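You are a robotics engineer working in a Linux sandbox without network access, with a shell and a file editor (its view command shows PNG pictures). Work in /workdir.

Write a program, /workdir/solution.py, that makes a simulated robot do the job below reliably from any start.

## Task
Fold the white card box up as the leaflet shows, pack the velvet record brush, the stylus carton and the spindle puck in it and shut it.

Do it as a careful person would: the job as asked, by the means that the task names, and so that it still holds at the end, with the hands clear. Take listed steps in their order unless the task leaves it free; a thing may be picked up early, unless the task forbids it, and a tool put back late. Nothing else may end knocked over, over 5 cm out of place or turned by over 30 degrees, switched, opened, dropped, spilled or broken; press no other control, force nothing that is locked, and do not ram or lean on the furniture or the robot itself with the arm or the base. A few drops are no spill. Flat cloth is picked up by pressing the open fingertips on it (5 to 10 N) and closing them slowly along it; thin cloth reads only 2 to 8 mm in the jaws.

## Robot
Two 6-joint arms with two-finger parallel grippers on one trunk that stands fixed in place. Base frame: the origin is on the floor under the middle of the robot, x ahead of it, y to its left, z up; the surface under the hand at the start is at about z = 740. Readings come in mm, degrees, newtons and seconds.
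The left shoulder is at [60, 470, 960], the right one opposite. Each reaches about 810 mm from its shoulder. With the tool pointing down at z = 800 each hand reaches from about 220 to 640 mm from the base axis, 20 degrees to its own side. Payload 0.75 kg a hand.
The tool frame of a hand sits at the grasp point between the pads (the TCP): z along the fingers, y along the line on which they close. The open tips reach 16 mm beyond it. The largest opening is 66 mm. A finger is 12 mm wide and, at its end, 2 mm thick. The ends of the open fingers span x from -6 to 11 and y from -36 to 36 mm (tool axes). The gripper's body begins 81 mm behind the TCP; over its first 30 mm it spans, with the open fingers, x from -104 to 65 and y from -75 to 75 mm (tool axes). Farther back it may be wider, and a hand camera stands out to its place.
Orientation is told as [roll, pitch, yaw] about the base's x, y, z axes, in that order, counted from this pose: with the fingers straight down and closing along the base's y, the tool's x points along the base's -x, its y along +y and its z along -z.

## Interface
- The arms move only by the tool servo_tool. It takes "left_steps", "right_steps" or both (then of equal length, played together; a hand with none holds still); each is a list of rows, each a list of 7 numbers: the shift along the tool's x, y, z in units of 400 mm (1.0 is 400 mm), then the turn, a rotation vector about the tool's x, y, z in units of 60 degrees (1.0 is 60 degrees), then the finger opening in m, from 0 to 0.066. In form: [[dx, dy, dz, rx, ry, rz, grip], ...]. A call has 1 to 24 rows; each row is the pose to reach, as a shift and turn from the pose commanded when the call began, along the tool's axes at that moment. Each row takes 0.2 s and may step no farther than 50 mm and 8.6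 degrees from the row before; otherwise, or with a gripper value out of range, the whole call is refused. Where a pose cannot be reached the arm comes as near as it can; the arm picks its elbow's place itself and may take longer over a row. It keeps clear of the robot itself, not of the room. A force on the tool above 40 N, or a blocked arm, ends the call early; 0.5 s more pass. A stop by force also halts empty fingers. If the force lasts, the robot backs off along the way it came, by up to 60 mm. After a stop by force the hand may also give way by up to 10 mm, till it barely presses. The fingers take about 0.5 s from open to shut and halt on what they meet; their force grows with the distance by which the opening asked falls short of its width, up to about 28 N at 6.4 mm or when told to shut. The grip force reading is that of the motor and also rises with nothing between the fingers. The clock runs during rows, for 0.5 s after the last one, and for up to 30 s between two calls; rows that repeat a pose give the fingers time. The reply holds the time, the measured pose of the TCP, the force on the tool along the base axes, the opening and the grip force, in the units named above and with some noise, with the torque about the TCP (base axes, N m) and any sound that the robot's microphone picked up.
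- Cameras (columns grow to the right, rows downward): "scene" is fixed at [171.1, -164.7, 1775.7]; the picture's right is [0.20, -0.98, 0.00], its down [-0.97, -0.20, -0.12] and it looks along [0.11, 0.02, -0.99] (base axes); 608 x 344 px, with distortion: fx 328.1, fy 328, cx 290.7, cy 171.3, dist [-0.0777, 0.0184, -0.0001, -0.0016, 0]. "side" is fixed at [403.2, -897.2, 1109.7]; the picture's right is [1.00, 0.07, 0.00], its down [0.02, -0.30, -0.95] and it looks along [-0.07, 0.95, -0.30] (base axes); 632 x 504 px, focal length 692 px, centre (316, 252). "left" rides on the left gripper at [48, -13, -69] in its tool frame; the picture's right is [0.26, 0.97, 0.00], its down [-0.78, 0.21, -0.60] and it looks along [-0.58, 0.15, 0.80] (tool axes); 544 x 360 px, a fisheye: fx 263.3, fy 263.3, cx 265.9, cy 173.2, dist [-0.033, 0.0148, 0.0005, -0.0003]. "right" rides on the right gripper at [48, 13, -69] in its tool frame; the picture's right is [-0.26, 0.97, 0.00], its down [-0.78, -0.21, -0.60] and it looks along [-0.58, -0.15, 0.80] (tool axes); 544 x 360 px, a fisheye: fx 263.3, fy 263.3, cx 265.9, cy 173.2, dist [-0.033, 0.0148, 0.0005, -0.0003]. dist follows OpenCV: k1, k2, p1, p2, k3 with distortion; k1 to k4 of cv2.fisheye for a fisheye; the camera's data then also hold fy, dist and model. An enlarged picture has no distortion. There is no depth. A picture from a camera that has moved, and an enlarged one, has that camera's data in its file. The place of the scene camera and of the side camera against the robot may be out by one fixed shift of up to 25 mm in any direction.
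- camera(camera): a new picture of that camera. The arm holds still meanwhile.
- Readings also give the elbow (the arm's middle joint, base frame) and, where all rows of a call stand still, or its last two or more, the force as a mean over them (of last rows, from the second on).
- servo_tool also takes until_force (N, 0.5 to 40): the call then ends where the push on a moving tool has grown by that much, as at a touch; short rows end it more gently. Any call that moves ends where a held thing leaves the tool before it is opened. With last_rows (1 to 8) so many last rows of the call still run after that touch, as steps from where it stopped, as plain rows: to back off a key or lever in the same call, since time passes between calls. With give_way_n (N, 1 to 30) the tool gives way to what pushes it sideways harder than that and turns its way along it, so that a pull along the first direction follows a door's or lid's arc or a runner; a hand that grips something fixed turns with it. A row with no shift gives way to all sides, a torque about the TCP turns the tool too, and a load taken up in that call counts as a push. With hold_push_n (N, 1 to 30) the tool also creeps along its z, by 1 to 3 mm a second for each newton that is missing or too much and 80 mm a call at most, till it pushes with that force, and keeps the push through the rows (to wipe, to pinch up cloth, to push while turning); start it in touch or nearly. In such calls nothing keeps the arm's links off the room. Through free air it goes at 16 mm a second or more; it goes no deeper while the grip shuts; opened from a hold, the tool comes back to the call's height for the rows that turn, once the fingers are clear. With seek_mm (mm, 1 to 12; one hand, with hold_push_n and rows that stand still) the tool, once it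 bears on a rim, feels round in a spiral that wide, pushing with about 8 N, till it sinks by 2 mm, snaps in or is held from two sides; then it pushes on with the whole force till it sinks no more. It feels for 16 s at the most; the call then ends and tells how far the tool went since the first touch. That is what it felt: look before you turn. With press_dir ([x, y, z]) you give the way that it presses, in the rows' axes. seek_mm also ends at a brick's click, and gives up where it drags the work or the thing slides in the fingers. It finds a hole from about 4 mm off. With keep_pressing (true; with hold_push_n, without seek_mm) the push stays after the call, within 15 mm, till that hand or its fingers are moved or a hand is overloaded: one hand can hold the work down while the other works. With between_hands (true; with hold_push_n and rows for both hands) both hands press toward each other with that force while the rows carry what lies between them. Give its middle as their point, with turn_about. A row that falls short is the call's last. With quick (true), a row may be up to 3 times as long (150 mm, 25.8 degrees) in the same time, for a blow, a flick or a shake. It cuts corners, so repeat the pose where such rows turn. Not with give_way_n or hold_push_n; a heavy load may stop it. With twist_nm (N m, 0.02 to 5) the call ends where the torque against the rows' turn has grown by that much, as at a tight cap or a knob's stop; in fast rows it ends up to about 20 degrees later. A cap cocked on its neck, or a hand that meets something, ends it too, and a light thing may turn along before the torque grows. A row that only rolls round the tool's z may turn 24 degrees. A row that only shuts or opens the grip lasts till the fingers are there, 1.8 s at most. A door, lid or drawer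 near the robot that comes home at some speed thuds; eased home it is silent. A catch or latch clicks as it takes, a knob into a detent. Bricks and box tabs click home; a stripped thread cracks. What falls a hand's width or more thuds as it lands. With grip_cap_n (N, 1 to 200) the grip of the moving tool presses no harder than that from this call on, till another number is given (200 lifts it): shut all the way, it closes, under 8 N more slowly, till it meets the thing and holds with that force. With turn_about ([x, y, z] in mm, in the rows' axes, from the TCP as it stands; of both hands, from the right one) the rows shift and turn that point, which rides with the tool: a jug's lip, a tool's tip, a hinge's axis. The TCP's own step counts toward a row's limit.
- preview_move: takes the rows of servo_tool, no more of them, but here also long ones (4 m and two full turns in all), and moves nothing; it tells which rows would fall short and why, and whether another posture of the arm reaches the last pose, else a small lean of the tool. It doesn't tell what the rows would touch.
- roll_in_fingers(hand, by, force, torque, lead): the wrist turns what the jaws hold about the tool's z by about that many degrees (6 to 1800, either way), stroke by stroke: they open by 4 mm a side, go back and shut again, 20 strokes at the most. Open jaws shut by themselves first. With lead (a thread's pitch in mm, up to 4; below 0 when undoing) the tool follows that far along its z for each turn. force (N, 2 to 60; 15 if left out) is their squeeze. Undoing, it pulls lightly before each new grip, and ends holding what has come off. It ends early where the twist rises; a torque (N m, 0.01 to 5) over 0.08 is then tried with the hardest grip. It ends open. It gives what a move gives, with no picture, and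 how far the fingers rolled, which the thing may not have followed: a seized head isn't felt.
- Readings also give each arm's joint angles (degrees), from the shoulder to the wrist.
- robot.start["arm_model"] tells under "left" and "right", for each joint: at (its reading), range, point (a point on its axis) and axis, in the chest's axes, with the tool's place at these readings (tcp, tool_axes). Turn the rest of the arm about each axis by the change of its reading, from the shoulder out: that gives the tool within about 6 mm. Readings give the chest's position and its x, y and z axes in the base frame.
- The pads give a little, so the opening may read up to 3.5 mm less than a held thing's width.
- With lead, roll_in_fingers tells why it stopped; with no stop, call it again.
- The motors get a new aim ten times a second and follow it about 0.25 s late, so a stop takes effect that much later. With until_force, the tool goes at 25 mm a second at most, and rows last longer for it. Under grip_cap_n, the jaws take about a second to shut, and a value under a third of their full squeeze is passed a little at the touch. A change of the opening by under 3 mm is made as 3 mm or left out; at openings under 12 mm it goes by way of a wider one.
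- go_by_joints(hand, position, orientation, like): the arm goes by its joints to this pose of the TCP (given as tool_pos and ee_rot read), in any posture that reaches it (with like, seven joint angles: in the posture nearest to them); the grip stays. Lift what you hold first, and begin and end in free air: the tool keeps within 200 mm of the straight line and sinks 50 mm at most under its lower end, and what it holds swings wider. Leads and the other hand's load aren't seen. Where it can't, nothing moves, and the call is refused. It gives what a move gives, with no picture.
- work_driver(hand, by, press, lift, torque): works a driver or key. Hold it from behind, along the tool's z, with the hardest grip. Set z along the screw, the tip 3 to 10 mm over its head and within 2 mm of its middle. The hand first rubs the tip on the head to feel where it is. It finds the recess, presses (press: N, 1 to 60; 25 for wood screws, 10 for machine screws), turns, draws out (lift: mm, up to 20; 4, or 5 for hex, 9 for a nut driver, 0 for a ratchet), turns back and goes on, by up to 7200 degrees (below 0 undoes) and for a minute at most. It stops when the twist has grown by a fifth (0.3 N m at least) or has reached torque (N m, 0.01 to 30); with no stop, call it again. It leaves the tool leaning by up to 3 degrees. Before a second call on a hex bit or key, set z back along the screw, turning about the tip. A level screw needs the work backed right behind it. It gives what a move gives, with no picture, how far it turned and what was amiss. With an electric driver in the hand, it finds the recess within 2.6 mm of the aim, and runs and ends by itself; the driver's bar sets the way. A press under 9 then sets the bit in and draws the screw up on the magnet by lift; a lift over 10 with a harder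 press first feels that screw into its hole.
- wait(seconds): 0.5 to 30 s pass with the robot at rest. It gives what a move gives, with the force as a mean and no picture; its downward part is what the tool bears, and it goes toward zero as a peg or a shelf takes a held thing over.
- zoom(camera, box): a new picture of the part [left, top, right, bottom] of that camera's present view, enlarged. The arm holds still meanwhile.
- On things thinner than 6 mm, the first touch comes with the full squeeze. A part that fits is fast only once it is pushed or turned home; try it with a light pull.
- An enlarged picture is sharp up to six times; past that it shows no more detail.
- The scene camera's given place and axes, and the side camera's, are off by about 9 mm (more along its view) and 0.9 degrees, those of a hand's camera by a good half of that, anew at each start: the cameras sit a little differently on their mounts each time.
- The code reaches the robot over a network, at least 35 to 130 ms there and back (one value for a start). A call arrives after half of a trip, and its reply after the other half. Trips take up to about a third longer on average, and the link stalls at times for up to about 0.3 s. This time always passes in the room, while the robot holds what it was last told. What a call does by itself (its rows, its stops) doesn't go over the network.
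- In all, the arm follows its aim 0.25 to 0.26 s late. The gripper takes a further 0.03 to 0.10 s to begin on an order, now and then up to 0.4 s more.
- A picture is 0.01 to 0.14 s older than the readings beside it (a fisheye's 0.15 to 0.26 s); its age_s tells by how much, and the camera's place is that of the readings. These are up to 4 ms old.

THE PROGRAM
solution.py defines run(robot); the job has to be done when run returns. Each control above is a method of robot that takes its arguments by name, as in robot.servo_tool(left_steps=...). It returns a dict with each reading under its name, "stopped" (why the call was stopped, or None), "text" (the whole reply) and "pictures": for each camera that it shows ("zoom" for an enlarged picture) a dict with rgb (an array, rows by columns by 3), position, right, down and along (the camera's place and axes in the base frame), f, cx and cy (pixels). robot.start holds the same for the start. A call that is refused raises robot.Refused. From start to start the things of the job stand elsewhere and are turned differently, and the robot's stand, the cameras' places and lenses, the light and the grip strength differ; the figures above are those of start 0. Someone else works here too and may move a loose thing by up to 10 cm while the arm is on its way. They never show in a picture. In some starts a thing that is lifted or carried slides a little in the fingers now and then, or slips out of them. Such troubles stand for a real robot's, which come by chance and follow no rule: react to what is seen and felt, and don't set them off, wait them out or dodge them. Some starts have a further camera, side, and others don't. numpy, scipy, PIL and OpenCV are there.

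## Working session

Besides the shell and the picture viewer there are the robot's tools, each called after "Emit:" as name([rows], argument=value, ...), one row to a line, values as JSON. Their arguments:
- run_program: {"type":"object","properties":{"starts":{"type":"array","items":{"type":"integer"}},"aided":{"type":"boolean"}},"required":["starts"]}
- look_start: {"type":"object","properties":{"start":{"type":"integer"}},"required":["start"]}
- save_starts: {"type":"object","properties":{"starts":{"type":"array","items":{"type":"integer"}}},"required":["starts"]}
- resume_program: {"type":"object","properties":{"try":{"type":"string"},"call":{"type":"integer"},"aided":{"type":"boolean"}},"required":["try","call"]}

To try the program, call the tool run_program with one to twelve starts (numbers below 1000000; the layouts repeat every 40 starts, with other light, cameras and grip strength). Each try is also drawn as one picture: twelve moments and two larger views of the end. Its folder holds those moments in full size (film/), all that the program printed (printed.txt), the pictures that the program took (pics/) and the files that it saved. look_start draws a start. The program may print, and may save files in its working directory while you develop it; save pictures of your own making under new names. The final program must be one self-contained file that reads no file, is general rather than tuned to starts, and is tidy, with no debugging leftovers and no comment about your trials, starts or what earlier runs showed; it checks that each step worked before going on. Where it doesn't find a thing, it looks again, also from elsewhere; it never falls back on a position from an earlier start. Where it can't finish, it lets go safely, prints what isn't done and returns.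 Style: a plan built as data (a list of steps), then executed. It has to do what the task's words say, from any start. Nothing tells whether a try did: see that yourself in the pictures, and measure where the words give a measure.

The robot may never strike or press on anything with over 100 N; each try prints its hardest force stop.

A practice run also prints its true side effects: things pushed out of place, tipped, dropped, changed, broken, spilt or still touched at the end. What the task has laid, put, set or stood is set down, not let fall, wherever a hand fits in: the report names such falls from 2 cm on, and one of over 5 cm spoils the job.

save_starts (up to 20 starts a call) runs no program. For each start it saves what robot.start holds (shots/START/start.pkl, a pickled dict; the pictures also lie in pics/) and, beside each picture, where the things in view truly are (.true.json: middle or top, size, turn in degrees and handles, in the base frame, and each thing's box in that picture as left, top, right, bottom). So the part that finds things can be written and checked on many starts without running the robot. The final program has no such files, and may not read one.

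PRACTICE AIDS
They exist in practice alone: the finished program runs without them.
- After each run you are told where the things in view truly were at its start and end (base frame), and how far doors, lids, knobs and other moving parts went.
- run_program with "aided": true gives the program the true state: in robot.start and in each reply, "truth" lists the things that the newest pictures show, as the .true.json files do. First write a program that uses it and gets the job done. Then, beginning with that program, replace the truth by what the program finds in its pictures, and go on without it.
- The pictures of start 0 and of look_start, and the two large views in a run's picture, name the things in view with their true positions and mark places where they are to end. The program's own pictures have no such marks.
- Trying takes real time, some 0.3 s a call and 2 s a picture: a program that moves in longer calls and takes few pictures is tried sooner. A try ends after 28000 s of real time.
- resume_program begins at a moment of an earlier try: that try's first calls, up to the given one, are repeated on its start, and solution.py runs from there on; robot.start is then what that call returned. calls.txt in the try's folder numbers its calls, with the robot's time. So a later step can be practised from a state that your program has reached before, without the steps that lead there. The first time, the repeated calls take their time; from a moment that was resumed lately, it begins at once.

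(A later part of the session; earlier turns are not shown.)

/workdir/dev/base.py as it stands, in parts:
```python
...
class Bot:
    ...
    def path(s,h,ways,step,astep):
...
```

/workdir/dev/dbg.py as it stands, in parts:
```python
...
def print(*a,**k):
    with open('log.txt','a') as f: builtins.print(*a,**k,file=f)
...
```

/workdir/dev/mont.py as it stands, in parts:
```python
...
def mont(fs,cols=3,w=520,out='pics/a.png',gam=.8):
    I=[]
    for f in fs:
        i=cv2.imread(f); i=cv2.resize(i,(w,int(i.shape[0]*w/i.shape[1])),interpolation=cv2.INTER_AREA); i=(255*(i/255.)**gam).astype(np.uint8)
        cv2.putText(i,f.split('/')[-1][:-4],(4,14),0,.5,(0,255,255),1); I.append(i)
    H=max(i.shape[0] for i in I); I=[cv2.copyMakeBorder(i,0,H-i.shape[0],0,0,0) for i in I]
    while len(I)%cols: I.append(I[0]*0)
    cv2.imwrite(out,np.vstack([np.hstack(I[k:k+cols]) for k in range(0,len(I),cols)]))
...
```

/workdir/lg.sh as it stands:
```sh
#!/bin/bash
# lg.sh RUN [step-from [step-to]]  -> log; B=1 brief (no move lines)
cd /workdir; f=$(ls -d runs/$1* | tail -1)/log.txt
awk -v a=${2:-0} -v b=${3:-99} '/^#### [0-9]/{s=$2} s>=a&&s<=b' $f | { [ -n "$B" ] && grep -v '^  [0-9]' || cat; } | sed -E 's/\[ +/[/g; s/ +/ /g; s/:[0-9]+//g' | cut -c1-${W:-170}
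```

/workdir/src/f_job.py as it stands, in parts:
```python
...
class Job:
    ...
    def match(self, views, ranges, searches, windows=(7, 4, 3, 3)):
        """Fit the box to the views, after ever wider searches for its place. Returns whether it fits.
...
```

```bash
cd /workdir && python3 dev/sm.py 069_start0 9; python3 dev/sm.py 069_start2 9;  python3 dev/sm.py 069_start5
```

```text
===== runs/069_start0
9@315 92>45 168>93 | 10@338 24/11>6/0 33/9>11/0 | 11@363 {the tabs have not clicked home} 90>52 slip {the tabs have not clicked home} 90>52 {the tabs have not clicked home} 90>52 [FWest60] [FWest58] [FWest57] slip {the tabs have not clicked home} 90>52 {the tabs have not clicked home} 90>52 [FWest56] slip {the tabs have not clicked home} {#### FAILED 11}
===== runs/069_start2
9@304 95>47 168>93 | 10@327 24/10>6/0 | 11@341 slip click 90>90 | 12@369 39>15 78>38 158>90 | 13@404 slide slide 44>18 TILT47 TILT65 <460 FAIL 44/390> 70>36 [LWest16] {the box is not seen where it should be} TILT65 TILT65 <464 FAIL 21/590> [LWest16] TILT65 <467 FAIL 55/399> [LWest16] TILT65 <471 FAIL 30/576> [LWest16] {the box is not seen where it should be} <473 FAIL 37/538> [LWest16] TILT66 <476 FAIL 54/399> [LWest16] TILT65 <480 FAIL 33/544> [LWest16] {the box is not seen where it should be} <482 FAIL 40/543> [LWest16] TILT66 <485 FAIL 55/399> [LWest16] TILT65 <489 FAIL 24/579> [LWest16] {the box is not seen where it should be} <491 FAIL 24/571> [LWest16] TILT66 <494 FAIL 54/399> [LWest16] TILT65 <498 FAIL 32/548> [LWest16] {the box is not seen where it should be} <500 FAIL 43/541> [LWest16] TILT66 <503 FAIL 55/399> [LWest16] TILT65 <507 FAIL 27/580> [LWest16] {the box is not seen where it should be} {#### FAILED 13}
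===== runs/069_start5
3@52 g:puck,0,0,0 {the velvet record brush is out of reach} g:brush,0,15,0 | 4@108 slide slide 36>13 65>30 slip 93>50 137>72 slip 156>93 | 5@200 slide 12>12 62>29 86>42 slide 136>77 147>90 | 6@295 g:carton,0,0,0 slide 95>47 159>88 | 7@349 95>47 160>88 | 8@372 95>47 168>93 | 9@395 96>47 168>94 | 10@418 27/7>8/0 | 11@432 slip click 90>90 | 12@462 41>16 81>39 158>90 | 13@497 44>18 80>39 158>90 | 14@532 44>18 82>40 113>57 | 15@566 37>13 slip 90/65>42/34 | 16@596 g:brush,0,0,0 | 17@617 g:carton,0,0,0 | 18@635 g:puck,0,0,0 | 19@654 <662 weak 226/308> 90/60>90/60 <674 FAIL 62/131> 68>68 [LIDest61] {the box is not seen where it should be} 72/49>72/37 [BWest48] [BWest48] [BWest48] 49>49 90/60>90/60 <697 weak 104/142> 68>68 [LIDest63] 89/91>87/91 DONE BW=88 LID=91 FL=88 RW=90 LW=89 RS=90 LS=90 (422, -58, 741, -1, 0)
```

```bash
cd /workdir && W=200 ./lg.sh 069_start0 10 11 | head -75
```

```text
#### 10 fold the inner wall call 338 t=765.4
 340 travel<watch l [12.2 311.1 245.9] e [1.7 1.3 0.9] F [3 -1 -3] o65.6/0.1 
 341 travel<hover r [-4.4 -171.1 94.7] e [0.6 -0.2 -0.3] F [-1 -1 -6] o65.6/0.1 
* 343 look<approach r+l ok 366/399 at [403.3 -10.9 2. ] d[2.3 1.1 -0. ]
 344 travel<press r [-4.7 -138.5 9.4] e [0.3 -0.6 0.4] F [2 1 4] o65.6/0.1 
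 345 press<set_on r [-5.1 -139.5 2.5] e [-0.1 -1.6 -0.5] F [0 1 22] o64.8/0.0 
 346 stroke<do r [-4.9 -140.9 2.4] e [0.2 -1.4 -0.1] F [-5 -9 20] o54.2/8.2 
 347 stroke<do r [-4.7 -140.9 4.2] e [0.4 -1.4 1. ] F [-9 -12 25] o53.2/7.9 WT=10.6 IW=24.4
 348 come_off<do r [-3.8 -137.7 3.7] e [1.3 1.8 0.6] F [9 13 3] o65.0/0.1 WT=0.1 IW=6.2
 349 come_off<do r [-4.8 -138.9 11.6] e [0.3 0.6 0.6] F [9 8 -5] o65.4/0.0 
 350 travel<hover r [-5. -172.8 95.4] e [0.1 -0.4 0.4] F [0 -1 -7] o65.4/0.1 
* 352 look<do l+r ok 372/399 at [403.4 -9.7 2. ] d[2.4 1.3 -0. ] WT=6(-6~2.7) IW=0(+6~3.0)
 353 travel<watch l [13.2 310. 250.6] e [2.4 0.2 5.6] F [5 -3 0] o65.6/0.1 
 354 travel<hover r [-5.2 -171.6 94.7] e [-0.2 -0.9 -0.3] F [-9 -7 0] o65.4/0.1 
 355 travel<press r [-3.6 -139.8 8.2] e [1.4 -1.9 -0.8] F [2 2 4] o65.4/0.1 
 356 press<set_on r [-4.2 -140.5 2.5] e [0.8 -2.6 -0.5] F [2 3 20] o64.8/0.1 
 357 stroke<do r [-4.1 -141.6 2.6] e [0.1 -1.1 0.1] F [-5 -9 20] o53.2/8.0 
 358 stroke<do r [-4.1 -141.6 4.1] e [0. -1.1 1. ] F [-3 -6 24] o51.8/8.5 WT=8.6 IW=32.7
 359 come_off<do r [-2.8 -137.8 4.1] e [1.4 2.7 1. ] F [12 12 4] o65.4/0.0 box=(402,-7,742,3,0) WT=0.2 IW=11.3
 360 come_off<do r [-4.7 -138.8 11.7] e [-0.5 1.7 0.7] F [10 7 -5] o66.0/0.1 
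 361 travel<hover r [-3.4 -173.9 94.1] e [0.7 -0.4 -0.9] F [-1 -1 -6] o66.0/0.1 
* 363 look<do l+r ok 388/422 at [404. -6.5 2.1] d[3. 1.5 -0.9] WT=-0(+1~2.6) IW=12(-1~3.0)
#### 11 roll the front wall over the ears call 363 t=812.3
 364 travel<watch r [-9.9 -270.4 150. ] e [-0.2 -0.5 -0. ] F [10 6 -1] o66.0/0.0 
 366 travel<hover l [0.6 40.2 120.6] e [0.6 0.2 0.6] F [-8 8 2] o65.6/0.0 
* 368 look<approach l+r ok 363/401 at [403.8 -7.6 2.1] d[2.8 0.4 -0.9]
 369 travel<press l [-1.2 38.6 9.6] e [-1.2 -1.4 0.6] F [-5 6 5] o0.0/21.6 
 370 press<hold_down l [-1.6 39.1 3.8] e [-1.6 -0.9 0.8] F [-1 0 17] o0.0/22.2 
* 371 look<do r ok 213/253 at [404.2 -7.9 2.1] d[2.2 0.1 -0.9]
 372 travel<lift r [-0.6 -204.1 4.6] e [-0.6 -0.8 -1.4] F [-7 -2 5] o0.0/22.1 
 374 lift<do r [1.7 -63. 93.8] e [1.7 -2.5 0.6] F [-10 -14 1] o0.0/21.6 RFE=90.0 FW=90.5 WT=8.0 IW=24.9 LFE=90.0
 375 lift<do r [2.8 -61.4 96.1] e [2.8 -0.9 3. ] F [7 7 -1] o56.0/0.1 
 376 roll_over<do r [-0.6 -51.9 24.1] e [-0.6 -0.9 0.1] F [-2 -1 5] o32.2/1.1 FW=89.5 WT=28.0 IW=117.1
 377 roll_over<do r [0.7 -62.2 18.9] e [0.7 -0.2 4.9] F [-12 -12 9] o22.0/5.7 FW=90.5 WT=35.0 IW=125.4
 378 roll_over<do r [2.1 -83.7 20.8] e [2.1 -0.4 5.8] F [5 4 3] o9.6/17.9 WT=55.9 IW=122.6
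 379 roll_over<do r [2.4 -82.1 18.4] e [2.4 1.2 3.4] F [11 11 -2] o8.8/28.0 LS=87.7 WT=58.3 IW=121.1
 380 roll_over<do r [1.7 -83.6 19. ] e [1.7 -0.3 4. ] F [-11 -14 7] o8.8/28.1 WT=60.0 IW=119.5
 381 roll_over<do r [1.6 -82.3 17.2] e [1.6 1. 2.2] F [12 13 -5] o8.8/27.4 
 382 roll_over<do r [1. -83.7 17.7] e [1. -0.4 2.7] F [-12 -13 6] o8.8/27.7 
 383 roll_over<do r [1.2 -82.7 15.8] e [1.2 0.6 0.8] F [13 13 -6] o8.8/28.6 
 384 roll_over<do r [0.1 -84.1 16.8] e [0.1 -0.8 1.8] F [-10 -13 4] o8.8/27.8 
 385 roll_over<do r [-1.4 -88.7 16.1] e [-1.4 1.3 1.1] F [11 14 -3] o30.4/1.5 FW=88.8 WT=49.0 IW=108.6
 386 roll_over<do r [0.8 -90.3 95.5] e [0.8 -0.3 0.5] F [-1 0 -6] o30.2/0.0 RFE=88.9 FW=52.1 WT=33.7 IW=70.3 LFE=87.5
 387 let_go<do l [-1.1 39.8 27.7] e [0.9 0.5 -1. ] F [8 -9 -7] o0.0/21.7 
While trying to roll the front wall over the ears: the tabs have not clicked home
 388 withdraw<recover l [0.2 57. 100.3] e [1.3 1.3 0.3] F [-1 1 -6] o0.0/22.0 
 389 withdraw<recover r [2.8 -75.5 100.7] e [0.9 -0.4 0.7] F [-2 -2 -5] o42.2/0.0 
 390 travel<watch l [12.1 311.3 244.2] e [0.9 1.5 -0.8] F [10 -6 1] o66.0/0.1 
 392 travel<watch r [-9.8 -270.8 149.4] e [-0.1 -0.9 -0.6] F [9 6 -2] o66.0/0.1 
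* 394 look<look_again l+r ok 458/516 at [404.6 -6.9 2. ] d[2.6 1.1 -0. ] FW=49(+3~1.8) WT=17(+16~2.9) IW=92(-22~3.0)
 395 travel<watch r [-7.1 -271.1 154.8] e [2.3 -1.2 4.8] F [-9 -4 -2] o66.0/0.1 
 397 travel<hover l [0.9 38.7 121.2] e [0.9 -1.3 1.2] F [-6 6 2] o66.0/0.1 
* 399 look<approach l+r ok 290/325 at [404.2 -7.2 2. ] d[2.2 0.8 0. ] WT=16(+18~3.1) IW=90(-20~3.1)
 400 travel<press l [-0. 38. 8.5] e [-0. -2. -0.5] F [-6 7 4] o0.0/20.5 
 401 press<hold_down l [-0. 38.1 3.6] e [-0. -1.9 0.6] F [8 -8 14] o0.0/20.5 
* 402 look<do r ok 148/177 at [404.3 -7.8 2. ] d[2.3 0.2 -0. ] WT=16(+18~3.3) IW=90(-20~3.3)
 403 travel<push_up r [0.1 -154.3 68.2] e [0.1 -1.7 -2.2] F [-2 0 4] o66.0/0.1 
 404 push_up<do r [1.4 -88.2 42. ] e [1.4 -2.3 -1.4] F [-8 -8 4] o66.0/0.1 FW=81.8 LFE=88.8
 405 push_up<do r [1.6 -87.2 44.2] e [1.6 -1.4 0.8] F [-3 -5 4] o44.6/0.6 FW=85.1 WT=36.3 IW=78.7
 406 roll_over<do r [-0.9 -52.4 22.7] e [-0.9 -1.4 -1.3] F [-1 -1 4] o34.0/0.5 FW=87.1 LS=89.0 WT=44.7 IW=103.0
!! stopped stopped in row 6 (right hand): the held thing left the tool; the commanded pose is now the measured one
 408 roll_over<do r [1.5 -63. 16.2] e [1.5 -1. 2.2] F [-7 -9 5] o21.2/3.5 FW=90.3 WT=49.6 IW=114.4 LFE=89.8
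 409 roll_over<do r [3.5 -82. 17.5] e [3.5 1.3 2.5] F [10 9 -2] o8.8/27.4 box=(402,-5,741,3,0) RFE=90.0 WT=58.0 IW=121.4
 410 roll_over<do r [3. -81.1 16.6] e [3. 2.2 1.6] F [13 15 -8] o8.8/28.3 
 411 roll_over<do r [1. -82.6 17.2] e [1. 0.7 2.2] F [-10 -12 2] o8.8/27.9 WT=60.3 IW=119.3
 412 roll_over<do r [1.3 -81.7 15.8] e [1.3 1.6 0.8] F [13 14 -7] o9.0/27.5 
 413 roll_over<do r [0.3 -83.1 16.6] e [0.3 0.2 1.6] F [-11 -13 2] o8.8/28.4 box=(400,-7,741,2,0)
 414 roll_over<do r [0.4 -81.9 15.4] e [0.4 1.4 0.4] F [12 13 -6] o8.8/27.3 
 415 roll_over<do r [0.3 -83. 16.2] e [0.3 0.3 1.2] F [-7 -9 4] o8.8/27.7 
 416 roll_over<do r [0. -86.5 17.6] e [0. 3.5 2.6] F [10 14 -4] o30.0/0.4 FW=88.3 WT=48.8 IW=107.6
 417 roll_over<do r [0.5 -89.4 96.2] e [0.5 0.6 1.2] F [-1 0 -6] o29.8/0.1 RFE=88.9 FW=52.1 WT=34.1 IW=70.6 LFE=87.5
 418 let_go<do l [-0.3 39.6 28.7] e [-0.2 1. 0.2] F [9 -8 -7] o0.0/20.7 
While trying to roll the front wall over the ears: the tabs have not clicked home
 419 withdraw<recover l [0. 56.8 100.1] e [0.5 1.2 0.1] F [1 0 -5] o0.0/21.1 
 420 withdraw<recover r [2.8 -74.1 101.2] e [1.6 0.9 1.2] F [3 4 -4] o41.8/0.0 
```

```bash
cd /workdir && W=200 ./lg.sh 069_start5 11 11 | head -40
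```

```text
#### 11 roll the front wall over the ears call 432 t=980.5
 433 travel<watch r [-9.8 -269. 150.4] e [-0.1 0.9 0.4] F [9 6 -2] o66.0/0.0 
 435 travel<hover l [1.2 40.3 120. ] e [1.2 0.3 0. ] F [-7 7 2] o66.0/0.0 
* 437 look<approach l+r ok 347/387 at [413.9 5.1 1.5] d[2.9 4.1 0.5] WT=-3(+3~2.6) IW=10(-2~3.0)
 438 travel<press l [0.8 40.3 8.3] e [0.8 0.3 -0.7] F [-7 7 4] o0.0/18.2 
 439 press<hold_down l [1.4 39.9 2.8] e [1.4 -0.1 -0.2] F [0 0 15] o0.0/18.0 
* 440 look<do r ok 213/253 at [413.2 4.5 1.5] d[2.2 3.5 0.5] WT=-3(+3~2.6) IW=10(-3~3.0)
 441 travel<lift r [-1. -203.8 5.7] e [-1. 0. -0.3] F [-7 -3 5] o0.0/17.8 
 443 lift<do r [0.8 -62.7 94.1] e [0.8 -2.2 1. ] F [-11 -15 0] o0.0/17.6 LFE=89.5 RFE=89.5 IW=20.9 WT=13.8 FW=88.7
 444 lift<do r [1.6 -60.3 96.3] e [1.6 0.2 3.1] F [13 14 0] o55.6/0.0 FW=90.2
!! stopped stopped in row 23 (right hand): the held thing left the tool; the commanded pose is now the measured one
 446 roll_over<do r [-0.2 -49.4 23.2] e [-0.2 1.6 -0.8] F [5 5 5] o34.1/0.6 LS=90.1 IW=44.1 WT=97.7
 447 roll_over<do r [0.4 -60. 20.2] e [0.4 2. 6.2] F [-15 -18 8] o23.4/10.6 IW=60.0
 448 roll_over<do r [0.4 -83.5 22.5] e [0.4 -0.2 7.5] F [10 13 -1] o22.6/21.1 IW=62.7 WT=96.1
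 449 roll_over<do r [0.6 -82.6 22.1] e [0.6 0.7 7.1] F [5 6 2] o17.9/23.4 IW=74.3 WT=88.9 FW=88.8
 450 roll_over<do r [1.1 -82.7 23.1] e [1.1 0.6 8.1] F [-12 -15 8] o19.5/22.5 IW=79.9 WT=83.5 FW=90.5
 451 roll_over<do r [1.7 -81.7 22. ] e [1.7 1.6 7. ] F [7 6 1] o9.0/23.0 IW=109.6 WT=70.5
!! heard click, click
 452 roll_over<do r [2. -82.4 22.5] e [2. 0.9 7.5] F [-13 -16 10] o9.1/22.9 IW=100.6 WT=79.8
 453 roll_over<do r [0.9 -89.8 16.2] e [0.9 0.2 1.2] F [12 13 -5] o29.6/0.0 IW=99.3 FW=89.6
 454 roll_over<do r [0.3 -91. 96.3] e [0.3 -1. 1.3] F [0 -1 -6] o29.6/0.1 
 455 let_go<do l [2.6 41.8 30.4] e [0.4 1.4 2.6] F [9 -8 -7] o0.0/18.3 
 457 travel<watch l [4.1 309.7 246.1] e [-1.1 -0.3 1.1] F [10 -6 1] o65.5/0.1 
 460 travel<watch r [-9.5 -269.2 150. ] e [0.9 0.6 -0. ] F [10 7 0] o65.7/0.0 
* 462 look<do l+r ok 468/494 at [414.1 4.4 2.2] d[2.1 3.4 0.2]
```

```bash
cd /workdir && for r in 061_start8 062_start1 062_start6 063_start2 063_start3 063_start4 063_start7 069_start0 069_start2 069_start5; do echo "== $r"; python3 - <<E
import re
T={};o=[];step=-1
for l in open('runs/$r/log.txt'):
    m=re.match(r'#### (\d+)',l)
    if m: step=int(m[1])
    if l.startswith('  '):
        for k,v in re.findall(r'(\w+)=(-?[\d.]+)(?= |$)',l): T[k]=float(v)
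        if step==11 and re.search('lift|roll_over',l): o.append(f"{l.split()[1][0]}{T.get('WT',0):.0f}/{T.get('IW',0):.0f}")
    elif step==11 and 'click' in l and 'heard' in l: o.append('CLICK')
print(' '.join(o[:14]))
E
done
```

```text
== 061_start8
r97/41 r97/60 r95/64 r88/76 r83/81 r72/108 CLICK r80/100 r80/99 r80/99
== 062_start1
t0/8 l12/22 l12/22 r97/40 r97/62 r94/66 r76/94 r73/97 r70/110 CLICK r80/101 r80/100 r80/100
== 062_start6
t0/6 l18/18 l17/17 r97/39 r97/62 r84/80 r69/111 CLICK r80/100 r80/99 r80/99
== 063_start2
t0/7 l15/19 l15/19 r97/40 r97/63 r80/85 r71/110 CLICK r80/101 r80/100 r80/100
== 063_start3
t0/10 l8/24 l8/26 r82/58 r90/70 r73/96 r68/112 CLICK r80/100 r80/100 r80/100
== 063_start4
t0/7 l15/19 l15/19 r97/40 r97/61 r94/64 r92/69 r87/75 r71/103 r70/105 r70/110 CLICK r80/101 r80/100
== 063_start7
t0/6 l14/18 l14/18 r97/45 r96/64 r80/85 r70/110 CLICK r80/100 r80/99 r80/99
== 069_start0
t0/11 l8/25 l8/25 r28/117 r35/125 r56/123 r58/121 r60/120 r60/120 r60/120 r60/120 r60/120 r49/109 r34/70
== 069_start2
t0/6 l16/18 l16/18 r97/41 r97/63 r82/82 r70/110 CLICK r80/101 r80/100 r80/100
== 069_start5
t0/8 l14/21 l14/21 r98/44 r98/60 r96/63 r89/74 r84/80 r70/110 CLICK r80/101 r80/99 r80/99
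```

```bash
cd /workdir && W=220 ./lg.sh 069_start2 12 13 | head -72 | tail -50
```

```text
 395 travel<press l [57.1 228.1 9.2] e [-0.5 0.1 0.2] F [2 -1 4] o65.5/0.0 
 396 press<set_on l [56.5 228.7 2.7] e [-1.1 0.7 -0.3] F [-6 5 21] o65.8/0.4 
 397 stroke<do l [56.8 228.5 2.8] e [0.3 -0.3 0. ] F [1 0 18] o57.8/4.8 RW=41.3
 398 stroke<do l [58.1 228.2 3.9] e [1.7 -0.5 0.3] F [5 -3 20] o17.5/0.1 RW=135.6
 399 stroke<do l [58.1 228.2 3.9] e [1.6 -0.5 0.4] F [7 -1 20] o9.0/15.0 RW=157.7
 400 come_off<do l [56. 227.6 4.3] e [-0.4 -1.1 0.7] F [-6 4 7] o65.0/0.1 RW=90.4
 401 come_off<do l [57. 227.9 11.2] e [0.5 -0.8 0.2] F [-9 6 2] o66.0/0.2 
 402 travel<hover l [89.7 228.2 95.9] e [0.2 -0.5 0.9] F [-1 0 -5] o66.0/0.1 
* 404 look<do l+r ok 334/354 at [406.9 3.6 5.6] d[3.9 4.6 0.6] RW=90(+0~0.7)
#### 13 fold the left wing call 404 t=936.8
> slide [406.9 3.6 5.6] -> [400. 2. -3.]
 405 travel<hover l [-0. 233.8 110. ] e [-0. -1.2 0. ] F [10 -6 -2] o66.0/0.1 
 407 travel<hover r [-44.8 -1.5 110.1] e [0.2 -1.5 0.1] F [-12 -15 -2] o65.8/0.1 
* 409 look<slide l+r ok 172/186 at [406.8 3.6 5.6] d[3.8 4.6 0.6]
 410 travel<press l [-1.1 232.6 8.3] e [-1. -2.3 -0.7] F [1 -1 4] o0.0/23.7 
 411 settle<press l [0.9 236.8 8. ] e [1. 1.9 -1. ] F [6 -6 -6] o0.0/24.7 
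 412 press<slide l [0.1 238.4 2.7] e [0.1 3.5 -0.3] F [1 0 19] o0.0/24.3 
 413 travel<press r [-44.1 -0.1 7.7] e [0.8 0. -1.3] F [0 -1 3] o0.0/23.8 
 414 press<slide r [-44.6 -0.6 2. ] e [0.2 -0.5 -1. ] F [4 4 17] o0.0/24.4 
 415 slide<slide l [26.1 234.5 2.9] e [-2.5 -0.3 0.2] F [-15 8 16] o0.0/24.0 box=(399,-1,741,2,0)
 415 slide<slide r [-51.3 4.6 1.9] e [-0.1 -0.5 -0.3] F [-2 -15 14] o0.0/24.4 
 416 slide<slide l [28.1 234.3 2.9] e [-3.1 -0.8 0.2] F [-14 7 13] o0.0/24.3 
 416 slide<slide r [-52.3 5.8 2. ] e [-1.3 0.2 -0.1] F [-2 -11 14] o0.0/24.6 
 417 let_go<slide l [2.4 236.3 28.3] e [-0.2 -2.8 0.6] F [1 -1 -5] o0.0/24.0 
 417 let_go<slide r [-44.5 0.9 28. ] e [0.1 1.1 0.8] F [-1 -1 -5] o0.0/24.2 
 418 travel<hover l [1.5 237.2 131.5] e [-1. -1.9 1.5] F [0 0 -6] o65.5/0.0 
 419 travel<hover r [-44.6 -1.8 129.5] e [-0. -1.7 -0.5] F [-1 -1 -5] o66.0/0.2 
* 421 look<slide l+r ok 213/236 at [401.4 5. 1.5] d[3.4 5. 0.5]
> slide [401.4 5. 1.5] -> [400. 2. -3.]
 422 travel<hover l [0.6 233.5 111.4] e [0.6 -1.5 1.4] F [10 -6 -2] o65.5/0.1 
 423 travel<hover r [-46.5 -0.8 110. ] e [-1.5 -0.8 -0. ] F [-5 -7 1] o66.0/0.0 
* 425 look<slide l+r ok 172/189 at [401.6 4.7 1.5] d[3.6 4.7 0.5]
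 426 travel<press l [-0.9 234.3 9.4] e [-0.8 -1. 0.4] F [1 -1 5] o0.0/21.7 
 427 press<slide l [-1.4 234.8 2.9] e [-1.3 -0.5 -0.1] F [-2 2 14] o0.0/22.3 
 428 travel<press r [-44.5 -0.2 10.1] e [0.7 -0.5 1.1] F [2 3 3] o0.0/23.4 
 429 press<slide r [-45. -1.6 2.3] e [0.2 -2. -0.7] F [-8 -15 15] o0.0/23.5 
 430 slide<slide l [14.2 233.3 2.8] e [-1.1 1.7 -0.1] F [-17 6 18] o0.0/22.1 box=(397,0,741,0,0)
 430 slide<slide r [-47.2 0.3 2. ] e [-0.5 1.1 -0.4] F [9 2 16] o0.0/23.1 
 431 let_go<slide l [0. 234.1 27.9] e [1.4 -0.8 -0. ] F [0 1 -6] o0.0/22.1 
 431 let_go<slide r [-44.9 0.7 27.5] e [0.1 2.3 0.2] F [0 2 -5] o0.0/23.3 
 432 travel<hover l [-1. 233. 130.8] e [0.4 -1.9 0.8] F [1 0 -6] o66.0/0.1 
 433 travel<hover r [-44.8 -1.4 127.6] e [0.2 0.3 -2.4] F [1 0 -6] o65.8/0.1 
* 435 look<slide l+r ok 200/225 at [400.4 5.8 -0.1] d[3.4 4.8 0.9]
 437 travel<watch r [1.5 -270.6 150.5] e [1.2 -0.6 0.5] F [10 6 -1] o65.8/0.0 
 438 travel<hover l [-95.1 226.6 95.1] e [-0.1 -1.4 0.1] F [6 -4 -4] o66.0/0.1 
* 440 look<approach l+r ok 429/466 at [400.6 5.7 -0.1] d[3.6 4.7 0.9]
 441 travel<press l [-65.4 227.6 9.3] e [0.2 -0.4 0.3] F [2 -1 4] o66.0/0.1 
 442 press<set_on l [-66. 228.4 2.4] e [-0.4 0.4 -0.6] F [0 1 19] o66.0/0.1 
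 443 stroke<do l [-66.6 228.5 2.5] e [-0.6 0.1 0.1] F [-8 5 21] o60.5/8.9 
 444 stroke<do l [-70.3 228.4 3.7] e [-4.3 0. 0.6] F [-9 5 21] o53.5/5.6 LW=43.6
```

```bash
cd /workdir && W=220 ./lg.sh 069_start2 13 13 | sed -n '37,66p'; W=220 ./lg.sh 063_start2 13 13 | grep -E "stroke|come_off|press_over|set_on|!!" | head -24
```

```text
* 440 look<approach l+r ok 429/466 at [400.6 5.7 -0.1] d[3.6 4.7 0.9]
 441 travel<press l [-65.4 227.6 9.3] e [0.2 -0.4 0.3] F [2 -1 4] o66.0/0.1 
 442 press<set_on l [-66. 228.4 2.4] e [-0.4 0.4 -0.6] F [0 1 19] o66.0/0.1 
 443 stroke<do l [-66.6 228.5 2.5] e [-0.6 0.1 0.1] F [-8 5 21] o60.5/8.9 
 444 stroke<do l [-70.3 228.4 3.7] e [-4.3 0. 0.6] F [-9 5 21] o53.5/5.6 LW=43.6
 445 come_off<do l [-64.7 226.5 3.7] e [1.3 -1.8 0.7] F [8 -4 4] o65.0/0.1 box=(402,-2,742,-1,0) LW=17.8
 446 come_off<do l [-65.6 227.8 11.2] e [0.4 -0.6 0.2] F [8 -5 -5] o65.5/0.0 
 447 travel<hover l [-99.2 228.1 94.9] e [-0.1 -0.3 -0.1] F [-1 0 -6] o65.5/0.1 
* 449 look<do l+r ok 445/481 at [405.3 3.5 -0.8] d[3.3 5.5 0.2] LW=16(+2~1.4)
 450 travel<watch r [4.9 -271.5 150.9] e [1.3 -1.5 0.9] F [-7 -4 0] o65.8/0.1 
 451 travel<hover l [-94.5 228.8 95.2] e [0.5 0.8 0.2] F [-8 5 0] o65.5/0.0 
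 452 travel<press l [-64.4 228. 9.1] e [-0.1 0. 0.1] F [3 -1 4] o65.5/0.0 
 453 press<set_on l [-65.3 229.1 2.5] e [-1. 1.1 -0.5] F [3 -3 22] o65.8/0.6 
 454 stroke<do l [-65.6 229.3 2.7] e [-0.4 0.2 0.2] F [-3 2 24] o59.2/5.3 
 455 stroke<do l [-71.2 228.9 4.3] e [-5.9 -0.2 1. ] F [-10 5 22] o42.2/4.4 box=(404,-3,742,-2,0) LW=69.9
 456 come_off<do l [-61.3 227. 4. ] e [4. -2.1 0.6] F [11 -5 3] o65.5/0.2 box=(416,-5,742,-2,0) LW=36.5
 457 come_off<do l [-63.6 227.6 11.2] e [1.7 -1.5 0.2] F [7 -6 -4] o66.0/0.1 box=(388,-4,805,-2,47) LW=41.6
 458 travel<hover l [-99. 229.9 94.9] e [-0.8 0.8 -0.1] F [-1 0 -7] o66.0/0.0 box=(375,-2,895,-5,65) LW=36.5 LID=-2.4
* 460 look<do l+r FAIL 44/390 at [405.3 3.5 -0.8] d[30.3 5.5 4.2] LID=0(-2~0.1) LW=16(+21~1.4)
While trying to fold the left wing: the box is not seen where it should be
 461 withdraw<recover l [-98.7 230.9 99.6] e [-0.4 1. -0.4] F [-1 0 -7] o66.0/0.1 box=(375,-2,897,-6,65)
 462 travel<watch l [-5.7 311.3 244.3] e [-1.5 1.3 -0.7] F [0 -1 -6] o66.0/0.1 box=(474,78,1044,-4,65)
* 464 look<look_again l+r FAIL 21/590 at [405.3 3.5 -0.8] d[-68.7 -74.5 3.2] LID=0(-2~0.1) LW=16(+21~1.4)
 465 travel<go_home l [-80.4 424.6 249.7] e [0.7 -0.8 -0.3] F [8 -2 2] o66.0/0.1 box=(565,491,1049,85,65)
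 466 travel<go_home r [-68.2 -435.5 251. ] e [1.2 -1. 1. ] F [9 2 2] o65.8/0.1 
* 467 look_again s FAIL 55/399 at [405.3 3.5 -0.8] d[-158.7 -488.5 -85.8] LID=0(-2~0.1) LW=16(+21~1.4)
 468 travel<watch l [-4.7 310.4 244.1] e [-0.5 0.5 -0.9] F [-7 3 -3] o66.0/0.0 box=(474,76,1042,-5,65)
 469 travel<watch r [4.6 -270.2 150.4] e [0.9 -0.2 0.4] F [-7 -5 1] o65.8/0.1 
* 471 look<look_again l+r FAIL 30/576 at [405.3 3.5 -0.8] d[-68.7 -71.5 4.2] LID=0(-2~0.1) LW=16(+21~1.4)
While trying to fold the left wing: the box is not seen where it should be
 910 press<set_on l [-66. 229.3 2.5] e [-0.4 1.3 -0.5] F [5 -4 22] o65.8/0.1 
 911 stroke<do l [-66.5 229.1 2.3] e [-0.5 -0.2 -0.2] F [-3 2 25] o60.5/8.2 box=(417,-1,742,6,0)
 912 stroke<do l [-71.3 229. 3.5] e [-5.3 -0.3 0.4] F [-8 4 22] o52.5/6.2 LW=43.5
 913 come_off<do l [-65.4 226.9 10.2] e [0.6 -2.4 0.1] F [7 -6 -6] o65.8/0.0 box=(420,-2,742,5,0) LW=17.8
 920 press<set_on l [-64.7 228.8 2.5] e [-0.7 0.8 -0.5] F [1 1 22] o66.0/1.1 
 921 stroke<do l [-65.1 228.6 2.4] e [-0.4 -0.3 -0.2] F [-7 6 23] o59.2/4.4 
 922 stroke<do l [-69.6 228.5 4.4] e [-4.9 -0.3 1. ] F [-12 8 22] o45.0/5.5 LW=77.8
 923 come_off<do l [-63.8 226.2 11.5] e [0.9 -2.6 1.1] F [7 -6 -5] o65.8/0.1 box=(420,-6,742,4,0) LW=36.7
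 930 press<set_on l [-58.4 228. 2.4] e [-0.5 0. -0.6] F [2 -3 20] o66.0/1.1 
 931 stroke<do l [-59.4 228.3 2.5] e [-0.9 0.3 0.1] F [-1 0 18] o56.2/3.6 LW=40.3
 932 stroke<do l [-64.7 229. 3.5] e [-6.2 1. 0.3] F [-11 6 18] o23.8/0.0 LW=118.3
 933 stroke<do l [-63.3 228.2 3.6] e [-4.8 0.2 0.3] F [-14 6 21] o7.5/24.8 LW=152.5
 934 come_off<do l [-58.4 227.4 10.3] e [0. -0.6 0.1] F [6 -7 -6] o65.8/0.1 box=(420,-8,742,2,0) LW=86.2
 941 press<set_on l [-37.5 228.3 2.7] e [0.5 0.3 -0.3] F [1 -1 22] o66.0/0.1 
 942 press_over<do l [-37.6 228.3 3.8] e [-0.1 -0. 0.2] F [-6 3 15] o64.5/0.1 
 943 press_over<do l [-43.5 230.5 3.9] e [-6. 2.1 0.3] F [-16 8 20] o29.0/0.0 box=(414,-6,742,2,0) RW=79.8
 944 press_over<do l [-43.6 230.4 3.7] e [-6.2 2.1 0.1] F [-15 9 19] o11.0/0.0 RW=67.4
 946 come_off<do l [-37.4 227.3 10.6] e [0.1 -1. -0. ] F [6 -6 -5] o66.0/0.1 box=(416,-9,742,2,0) RW=80.6
 952 press<set_on l [-37.1 227.5 2.9] e [0.9 -0.5 -0.1] F [5 -6 20] o66.0/0.0 
 953 press_over<do l [-37.7 227.4 4.4] e [-0.6 -0.1 0.6] F [-9 5 17] o64.2/0.0 
 954 press_over<do l [-43.8 229.2 3.8] e [-6.7 1.7 0.1] F [-13 6 18] o28.5/0.1 
 955 press_over<do l [-44.3 229.5 3.8] e [-7.2 2. 0.1] F [-13 5 17] o6.8/0.0 box=(414,-8,742,2,0) RW=70.2
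 957 come_off<do l [-38. 227.2 10.5] e [-0.9 -0.3 -0.3] F [7 -5 -6] o65.8/0.1 box=(418,-9,742,1,0) RW=80.6
 964 press<set_on l [-37.1 229.1 2.6] e [0.9 1.1 -0.4] F [-1 -1 24] o65.8/0.0 
```

```bash
cd /workdir && ls runs/069_start2/pics | tail -30 | tr '\n' ' '; ls runs/069_start2/film | tr '\n' ' '; grep -n "^ *45[5-9]\|^ *460" runs/069_start2/calls.txt | cut -c1-200
```

```text
534_left.json 534_left.png 535_right.json 535_right.png 538_scene.json 538_scene.png 541_left.json 541_left.png 542_right.json 542_right.png 543_left.json 543_left.png 544_right.json 544_right.png 547_scene.json 547_scene.png 550_left.json 550_left.png 551_right.json 551_right.png 552_left.json 552_left.png 553_right.json 553_right.png 556_scene.json 556_scene.png 559_left.json 559_left.png 560_right.json 560_right.png 00_0s.png 01_41s.png 02_91s.png 03_138s.png 04_219s.png 05_311s.png 06_485s.png 07_666s.png 08_823s.png 09_963s.png 10_1144s.png 11_1238s.png 455:455 1035.3 s servo_tool
456:456 1037.3 s servo_tool
457:457 1040.3 s servo_tool
458:458 1042.3 s servo_tool
459:459 1042.5 s camera
460:460 1042.6 s camera
```

```bash
cd /workdir && ls runs/069_start2/pics | grep png | tail -32 | head -14 | tr '\n' ' '; python3 - <<'E'
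import sys,glob; sys.path.insert(0,'dev')
from mont import mont
fs=sorted(glob.glob('runs/069_start2/pics/*.png'))
fs=[f for f in fs if 500<int(f.split('/')[-1][:3])<535]
print(fs)
mont(fs[:5]+['runs/069_start2/film/11_1238s.png'],2,760)
E
```

```text
487_right.png 491_left.png 492_right.png 501_left.png 502_right.png 512_left.png 513_right.png 516_left.png 517_right.png 520_scene.png 523_left.png 524_right.png 525_left.png 526_right.png ['runs/069_start2/pics/501_left.png', 'runs/069_start2/pics/502_right.png', 'runs/069_start2/pics/512_left.png', 'runs/069_start2/pics/513_right.png', 'runs/069_start2/pics/516_left.png', 'runs/069_start2/pics/517_right.png', 'runs/069_start2/pics/520_scene.png', 'runs/069_start2/pics/523_left.png', 'runs/069_start2/pics/524_right.png', 'runs/069_start2/pics/525_left.png', 'runs/069_start2/pics/526_right.png', 'runs/069_start2/pics/529_scene.png', 'runs/069_start2/pics/532_left.png', 'runs/069_start2/pics/533_right.png', 'runs/069_start2/pics/534_left.png']
```

View /workdir/pics/a.png

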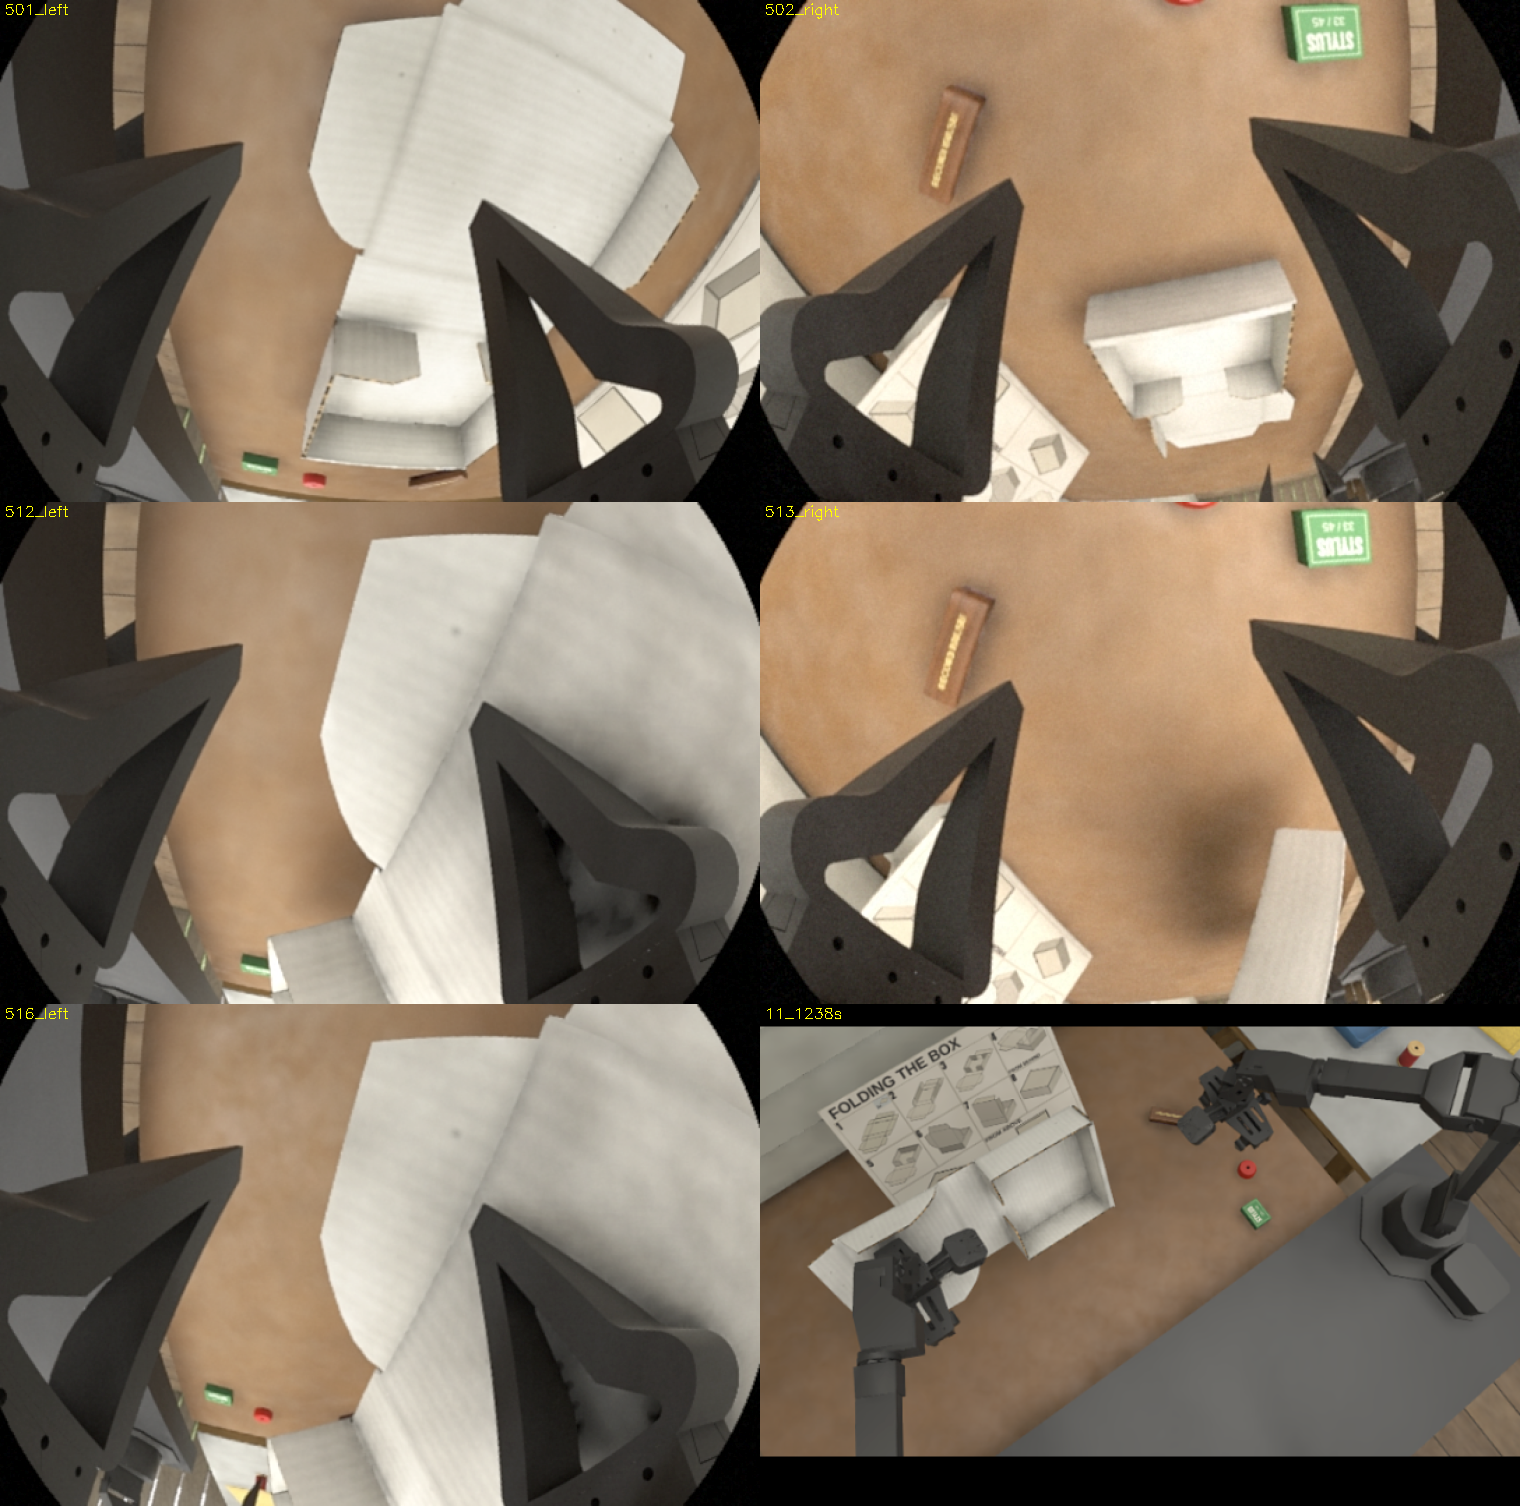

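```bash
cd /workdir && sed -n 1,120p src/d_eye.py
```

```text
# ---------------------------------------------------------------- pictures

def sample(image, pixels, outside=np.nan):
    """Values of an image at an array of pixel positions."""
    flat = np.asarray(pixels, np.float32).reshape(-1, 2)
    rows = np.resize(flat, (len(flat) // 1024 + 1, 1024, 2))
    values = cv2.remap(image, rows, None, cv2.INTER_LINEAR, borderValue=(outside,) * 4)
    return values.reshape(-1, *image.shape[2:])[:len(flat)].reshape(*pixels.shape[:-1], *image.shape[2:])


def blurred(image, sigma):
    return cv2.GaussianBlur(image, (0, 0), sigma)


def disc(size):
    return cv2.getStructuringElement(cv2.MORPH_ELLIPSE, (size, size))


class View:
    """A picture with its camera; q are the joint readings of the arm that carries the camera, if one does."""

    def __init__(self, camera, picture, q=None):
        self.camera, self.lens, self.q = camera, picture, q
        axes = np.array([picture[key] for key in ("right", "down", "along")], float).T
        self.told = Frame(np.array(picture["position"], float), Rotation.from_matrix(axes).as_matrix())
        self.frame = self.told
        self.rgb = picture["rgb"].astype(np.float32)
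        pale = blurred(np.maximum(1.5 * self.rgb[..., 2] - 0.5 * self.rgb[..., 0], 0), 0.6)
        white = np.percentile(pale, 98)
        self.pale = pale / white
        dark = (blurred(self.rgb.max(2), 1) < 0.27 * white).astype(np.uint8)
        self.hidden = cv2.dilate(cv2.morphologyEx(dark, cv2.MORPH_OPEN, disc(9)), disc(7)).astype(np.float32)
        self.slopes = {}

    def pixels(self, points):
        """Where points of the base frame lie in the picture."""
        lens, local = self.lens, self.frame.local(points)
        across, depth = local[..., :2], local[..., 2:]
        radius = np.linalg.norm(across, axis=-1, keepdims=True) + 1e-9
        off_axis = np.arctan2(radius, depth)
        if lens.get("model") == "fisheye":
            flat = across / radius * off_axis * np.polyval([*lens["dist"][::-1], 1], off_axis ** 2)
        else:
            flat = across / np.maximum(depth, 1)
            if lens.get("model"):
                k1, k2, p1, p2, k3 = lens["dist"]
                r2 = (flat ** 2).sum(-1, keepdims=True)
                flat = flat * (np.polyval([k3, k2, k1, 1], r2) + 2 * flat @ [[p2], [p1]]) + r2 * [p2, p1]
        pixels = flat * [lens["f"], lens.get("fy", lens["f"])] + [lens["cx"], lens["cy"]]
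        return np.where(off_axis < 1.15, pixels, -1e3)

    def shows(self, pixels):
        """Whether the picture shows anything but the black gripper at these pixels."""
        return sample(self.hidden, pixels, 1.0) < 0.1

    def sees(self, points):
        """Whether points are hidden neither by the gripper nor by the robot's plate."""
        rise = self.frame.origin - points
        passes = [points[..., 0] + rise[..., 0] * np.clip((z - points[..., 2]) / rise[..., 2], 0, 1)
                  for z in (PLATE_BOTTOM, PLATE_TOP)]
        return self.shows(self.pixels(points)) & (np.minimum(*passes) > PLATE_FRONT + 6)

    def past_fingers(self, points):
        """Whether the lines of sight to all these points pass the open fingers of the camera's own hand."""
        if self.q is None:
            return True
        tool, rays = forward(self.camera, self.q), unit(points - self.frame.origin) @ self.frame.axes @ self.told.axes.T
        sight = self.told.origin + np.vstack([rays * far for far in range(45, 110, 6)])
        return Aim(tool(TIP), tool.axes, WIDE).gap(sight) > 0

    def agreement(self, pixels, normals, sigma):
        """How well the picture darkens along the normals at these pixels, from -1 to 1."""
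        if sigma not in self.slopes:
            smooth = blurred(np.sqrt(self.pale), sigma)
            slope = -np.dstack(np.gradient(smooth)[::-1]) * sigma
            slope /= np.linalg.norm(slope, axis=2, keepdims=True) + 0.04
            self.slopes[sigma] = (slope * (blurred(self.hidden, sigma / 2) < 0.3)[..., None]).astype(np.float32)
        along = (sample(self.slopes[sigma], pixels, 0.0) * normals).sum(-1)
        return along * abs(along)

    def nearest_edges(self, pixels, normals, window):
        """How far along each normal the nearest clear step from white to dark lies, and whether one does."""
        steps = np.arange(-window - 2, window + 2.1, 0.5)
        line = pixels[:, None] + normals[:, None] * steps[:, None]
        aside = normals[:, None, ::-1] * [1.7, -1.7]
        profile = sum(sample(self.pale, line + aside * k) for k in (-1, 0, 1)) / 3
        drop = np.nan_to_num(profile[:, :-4] - profile[:, 4:])
        steps, rows = steps[2:-2], np.arange(len(pixels))
        best = (drop * np.exp(-0.4 * (steps / window) ** 2))[:, 1:-1].argmax(1) + 1
        for _ in range(2):
            best = np.clip(best + np.argmax([drop[rows, best + k] for k in (-1, 0, 1)], 0) - 1, 1, len(steps) - 2)
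        before, peak, after = (drop[rows, best + k] for k in (-1, 0, 1))
        offset = steps[best] + 0.25 * np.clip((before - after) / np.minimum(before - 2 * peak + after, -1e-4), -1, 1)
        found = (peak >= np.maximum(before, after)) & (peak > 0.03 + 0.12 * np.nan_to_num(profile[rows, best]))
        return offset, found & self.shows(pixels + normals * offset[:, None])


class Rims:
    """Points on the rims of some panels that a view should show as steps from white to dark."""

    def __init__(self, view, box, names=PANELS):
        panel = np.concatenate([[name] * len(SOLIDS[name].rims) for name in names])
        points = np.vstack([box.panel(name)(SOLIDS[name].rims[:, :3]) for name in names])
        along = np.vstack([SOLIDS[name].rims[:, 3:6] @ box.panel(name).axes.T for name in names])
        doubt = np.concatenate([SOLIDS[name].rims[:, 6] for name in names])
        eye = view.frame.origin
        rays, far = unit(points - eye), np.linalg.norm(points - eye, axis=1)
        aside = unit(np.cross(rays, along))
        keep = np.flatnonzero(view.sees(points) & (abs((rays * along).sum(1)) < 0.95))
        fan = rays[keep] + aside[keep] * np.array([0, -2.2, -0.9, 0.9, 2.2])[:, None, None] / view.lens["f"]
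        meets, white = (a.reshape(5, -1) for a in box.strike(eye, fan.reshape(-1, 3)))
        way = 1.0 * (white[1] & white[2] & ~white[3]) - (white[4] & white[3] & ~white[2])
        clear = (way != 0) & (meets[0] > far[keep] - 2)
        keep, way = keep[clear], way[clear]
        self.panel, self.points, self.doubt = panel[keep], points[keep], doubt[keep]
        self.pixels = view.pixels(self.points)
        normals = unit(view.pixels(self.points + along[keep]) - self.pixels)[:, ::-1] * [1, -1]
        darker = view.pixels(self.points + aside[keep] * way[:, None]) - self.pixels
        self.normals = normals * np.sign((normals * darker).sum(1, keepdims=True))
```

```bash
cd /workdir && python3 - <<'E'
import cv2,numpy as np
a=cv2.imread('runs/069_start2/pics/512_left.png')
b=cv2.resize(a[0:300,200:440],None,fx=4,fy=4,interpolation=cv2.INTER_CUBIC)
c=cv2.resize(a[120:200,300:380],None,fx=10,fy=10,interpolation=cv2.INTER_CUBIC)
o=np.zeros((1200,960+800,3),np.uint8); o[:,:960]=b; o[:800,960:]=c
cv2.imwrite('pics/a.png',cv2.resize(o,None,fx=.75,fy=.75,interpolation=cv2.INTER_AREA))
E
```

```text
(no output)
```

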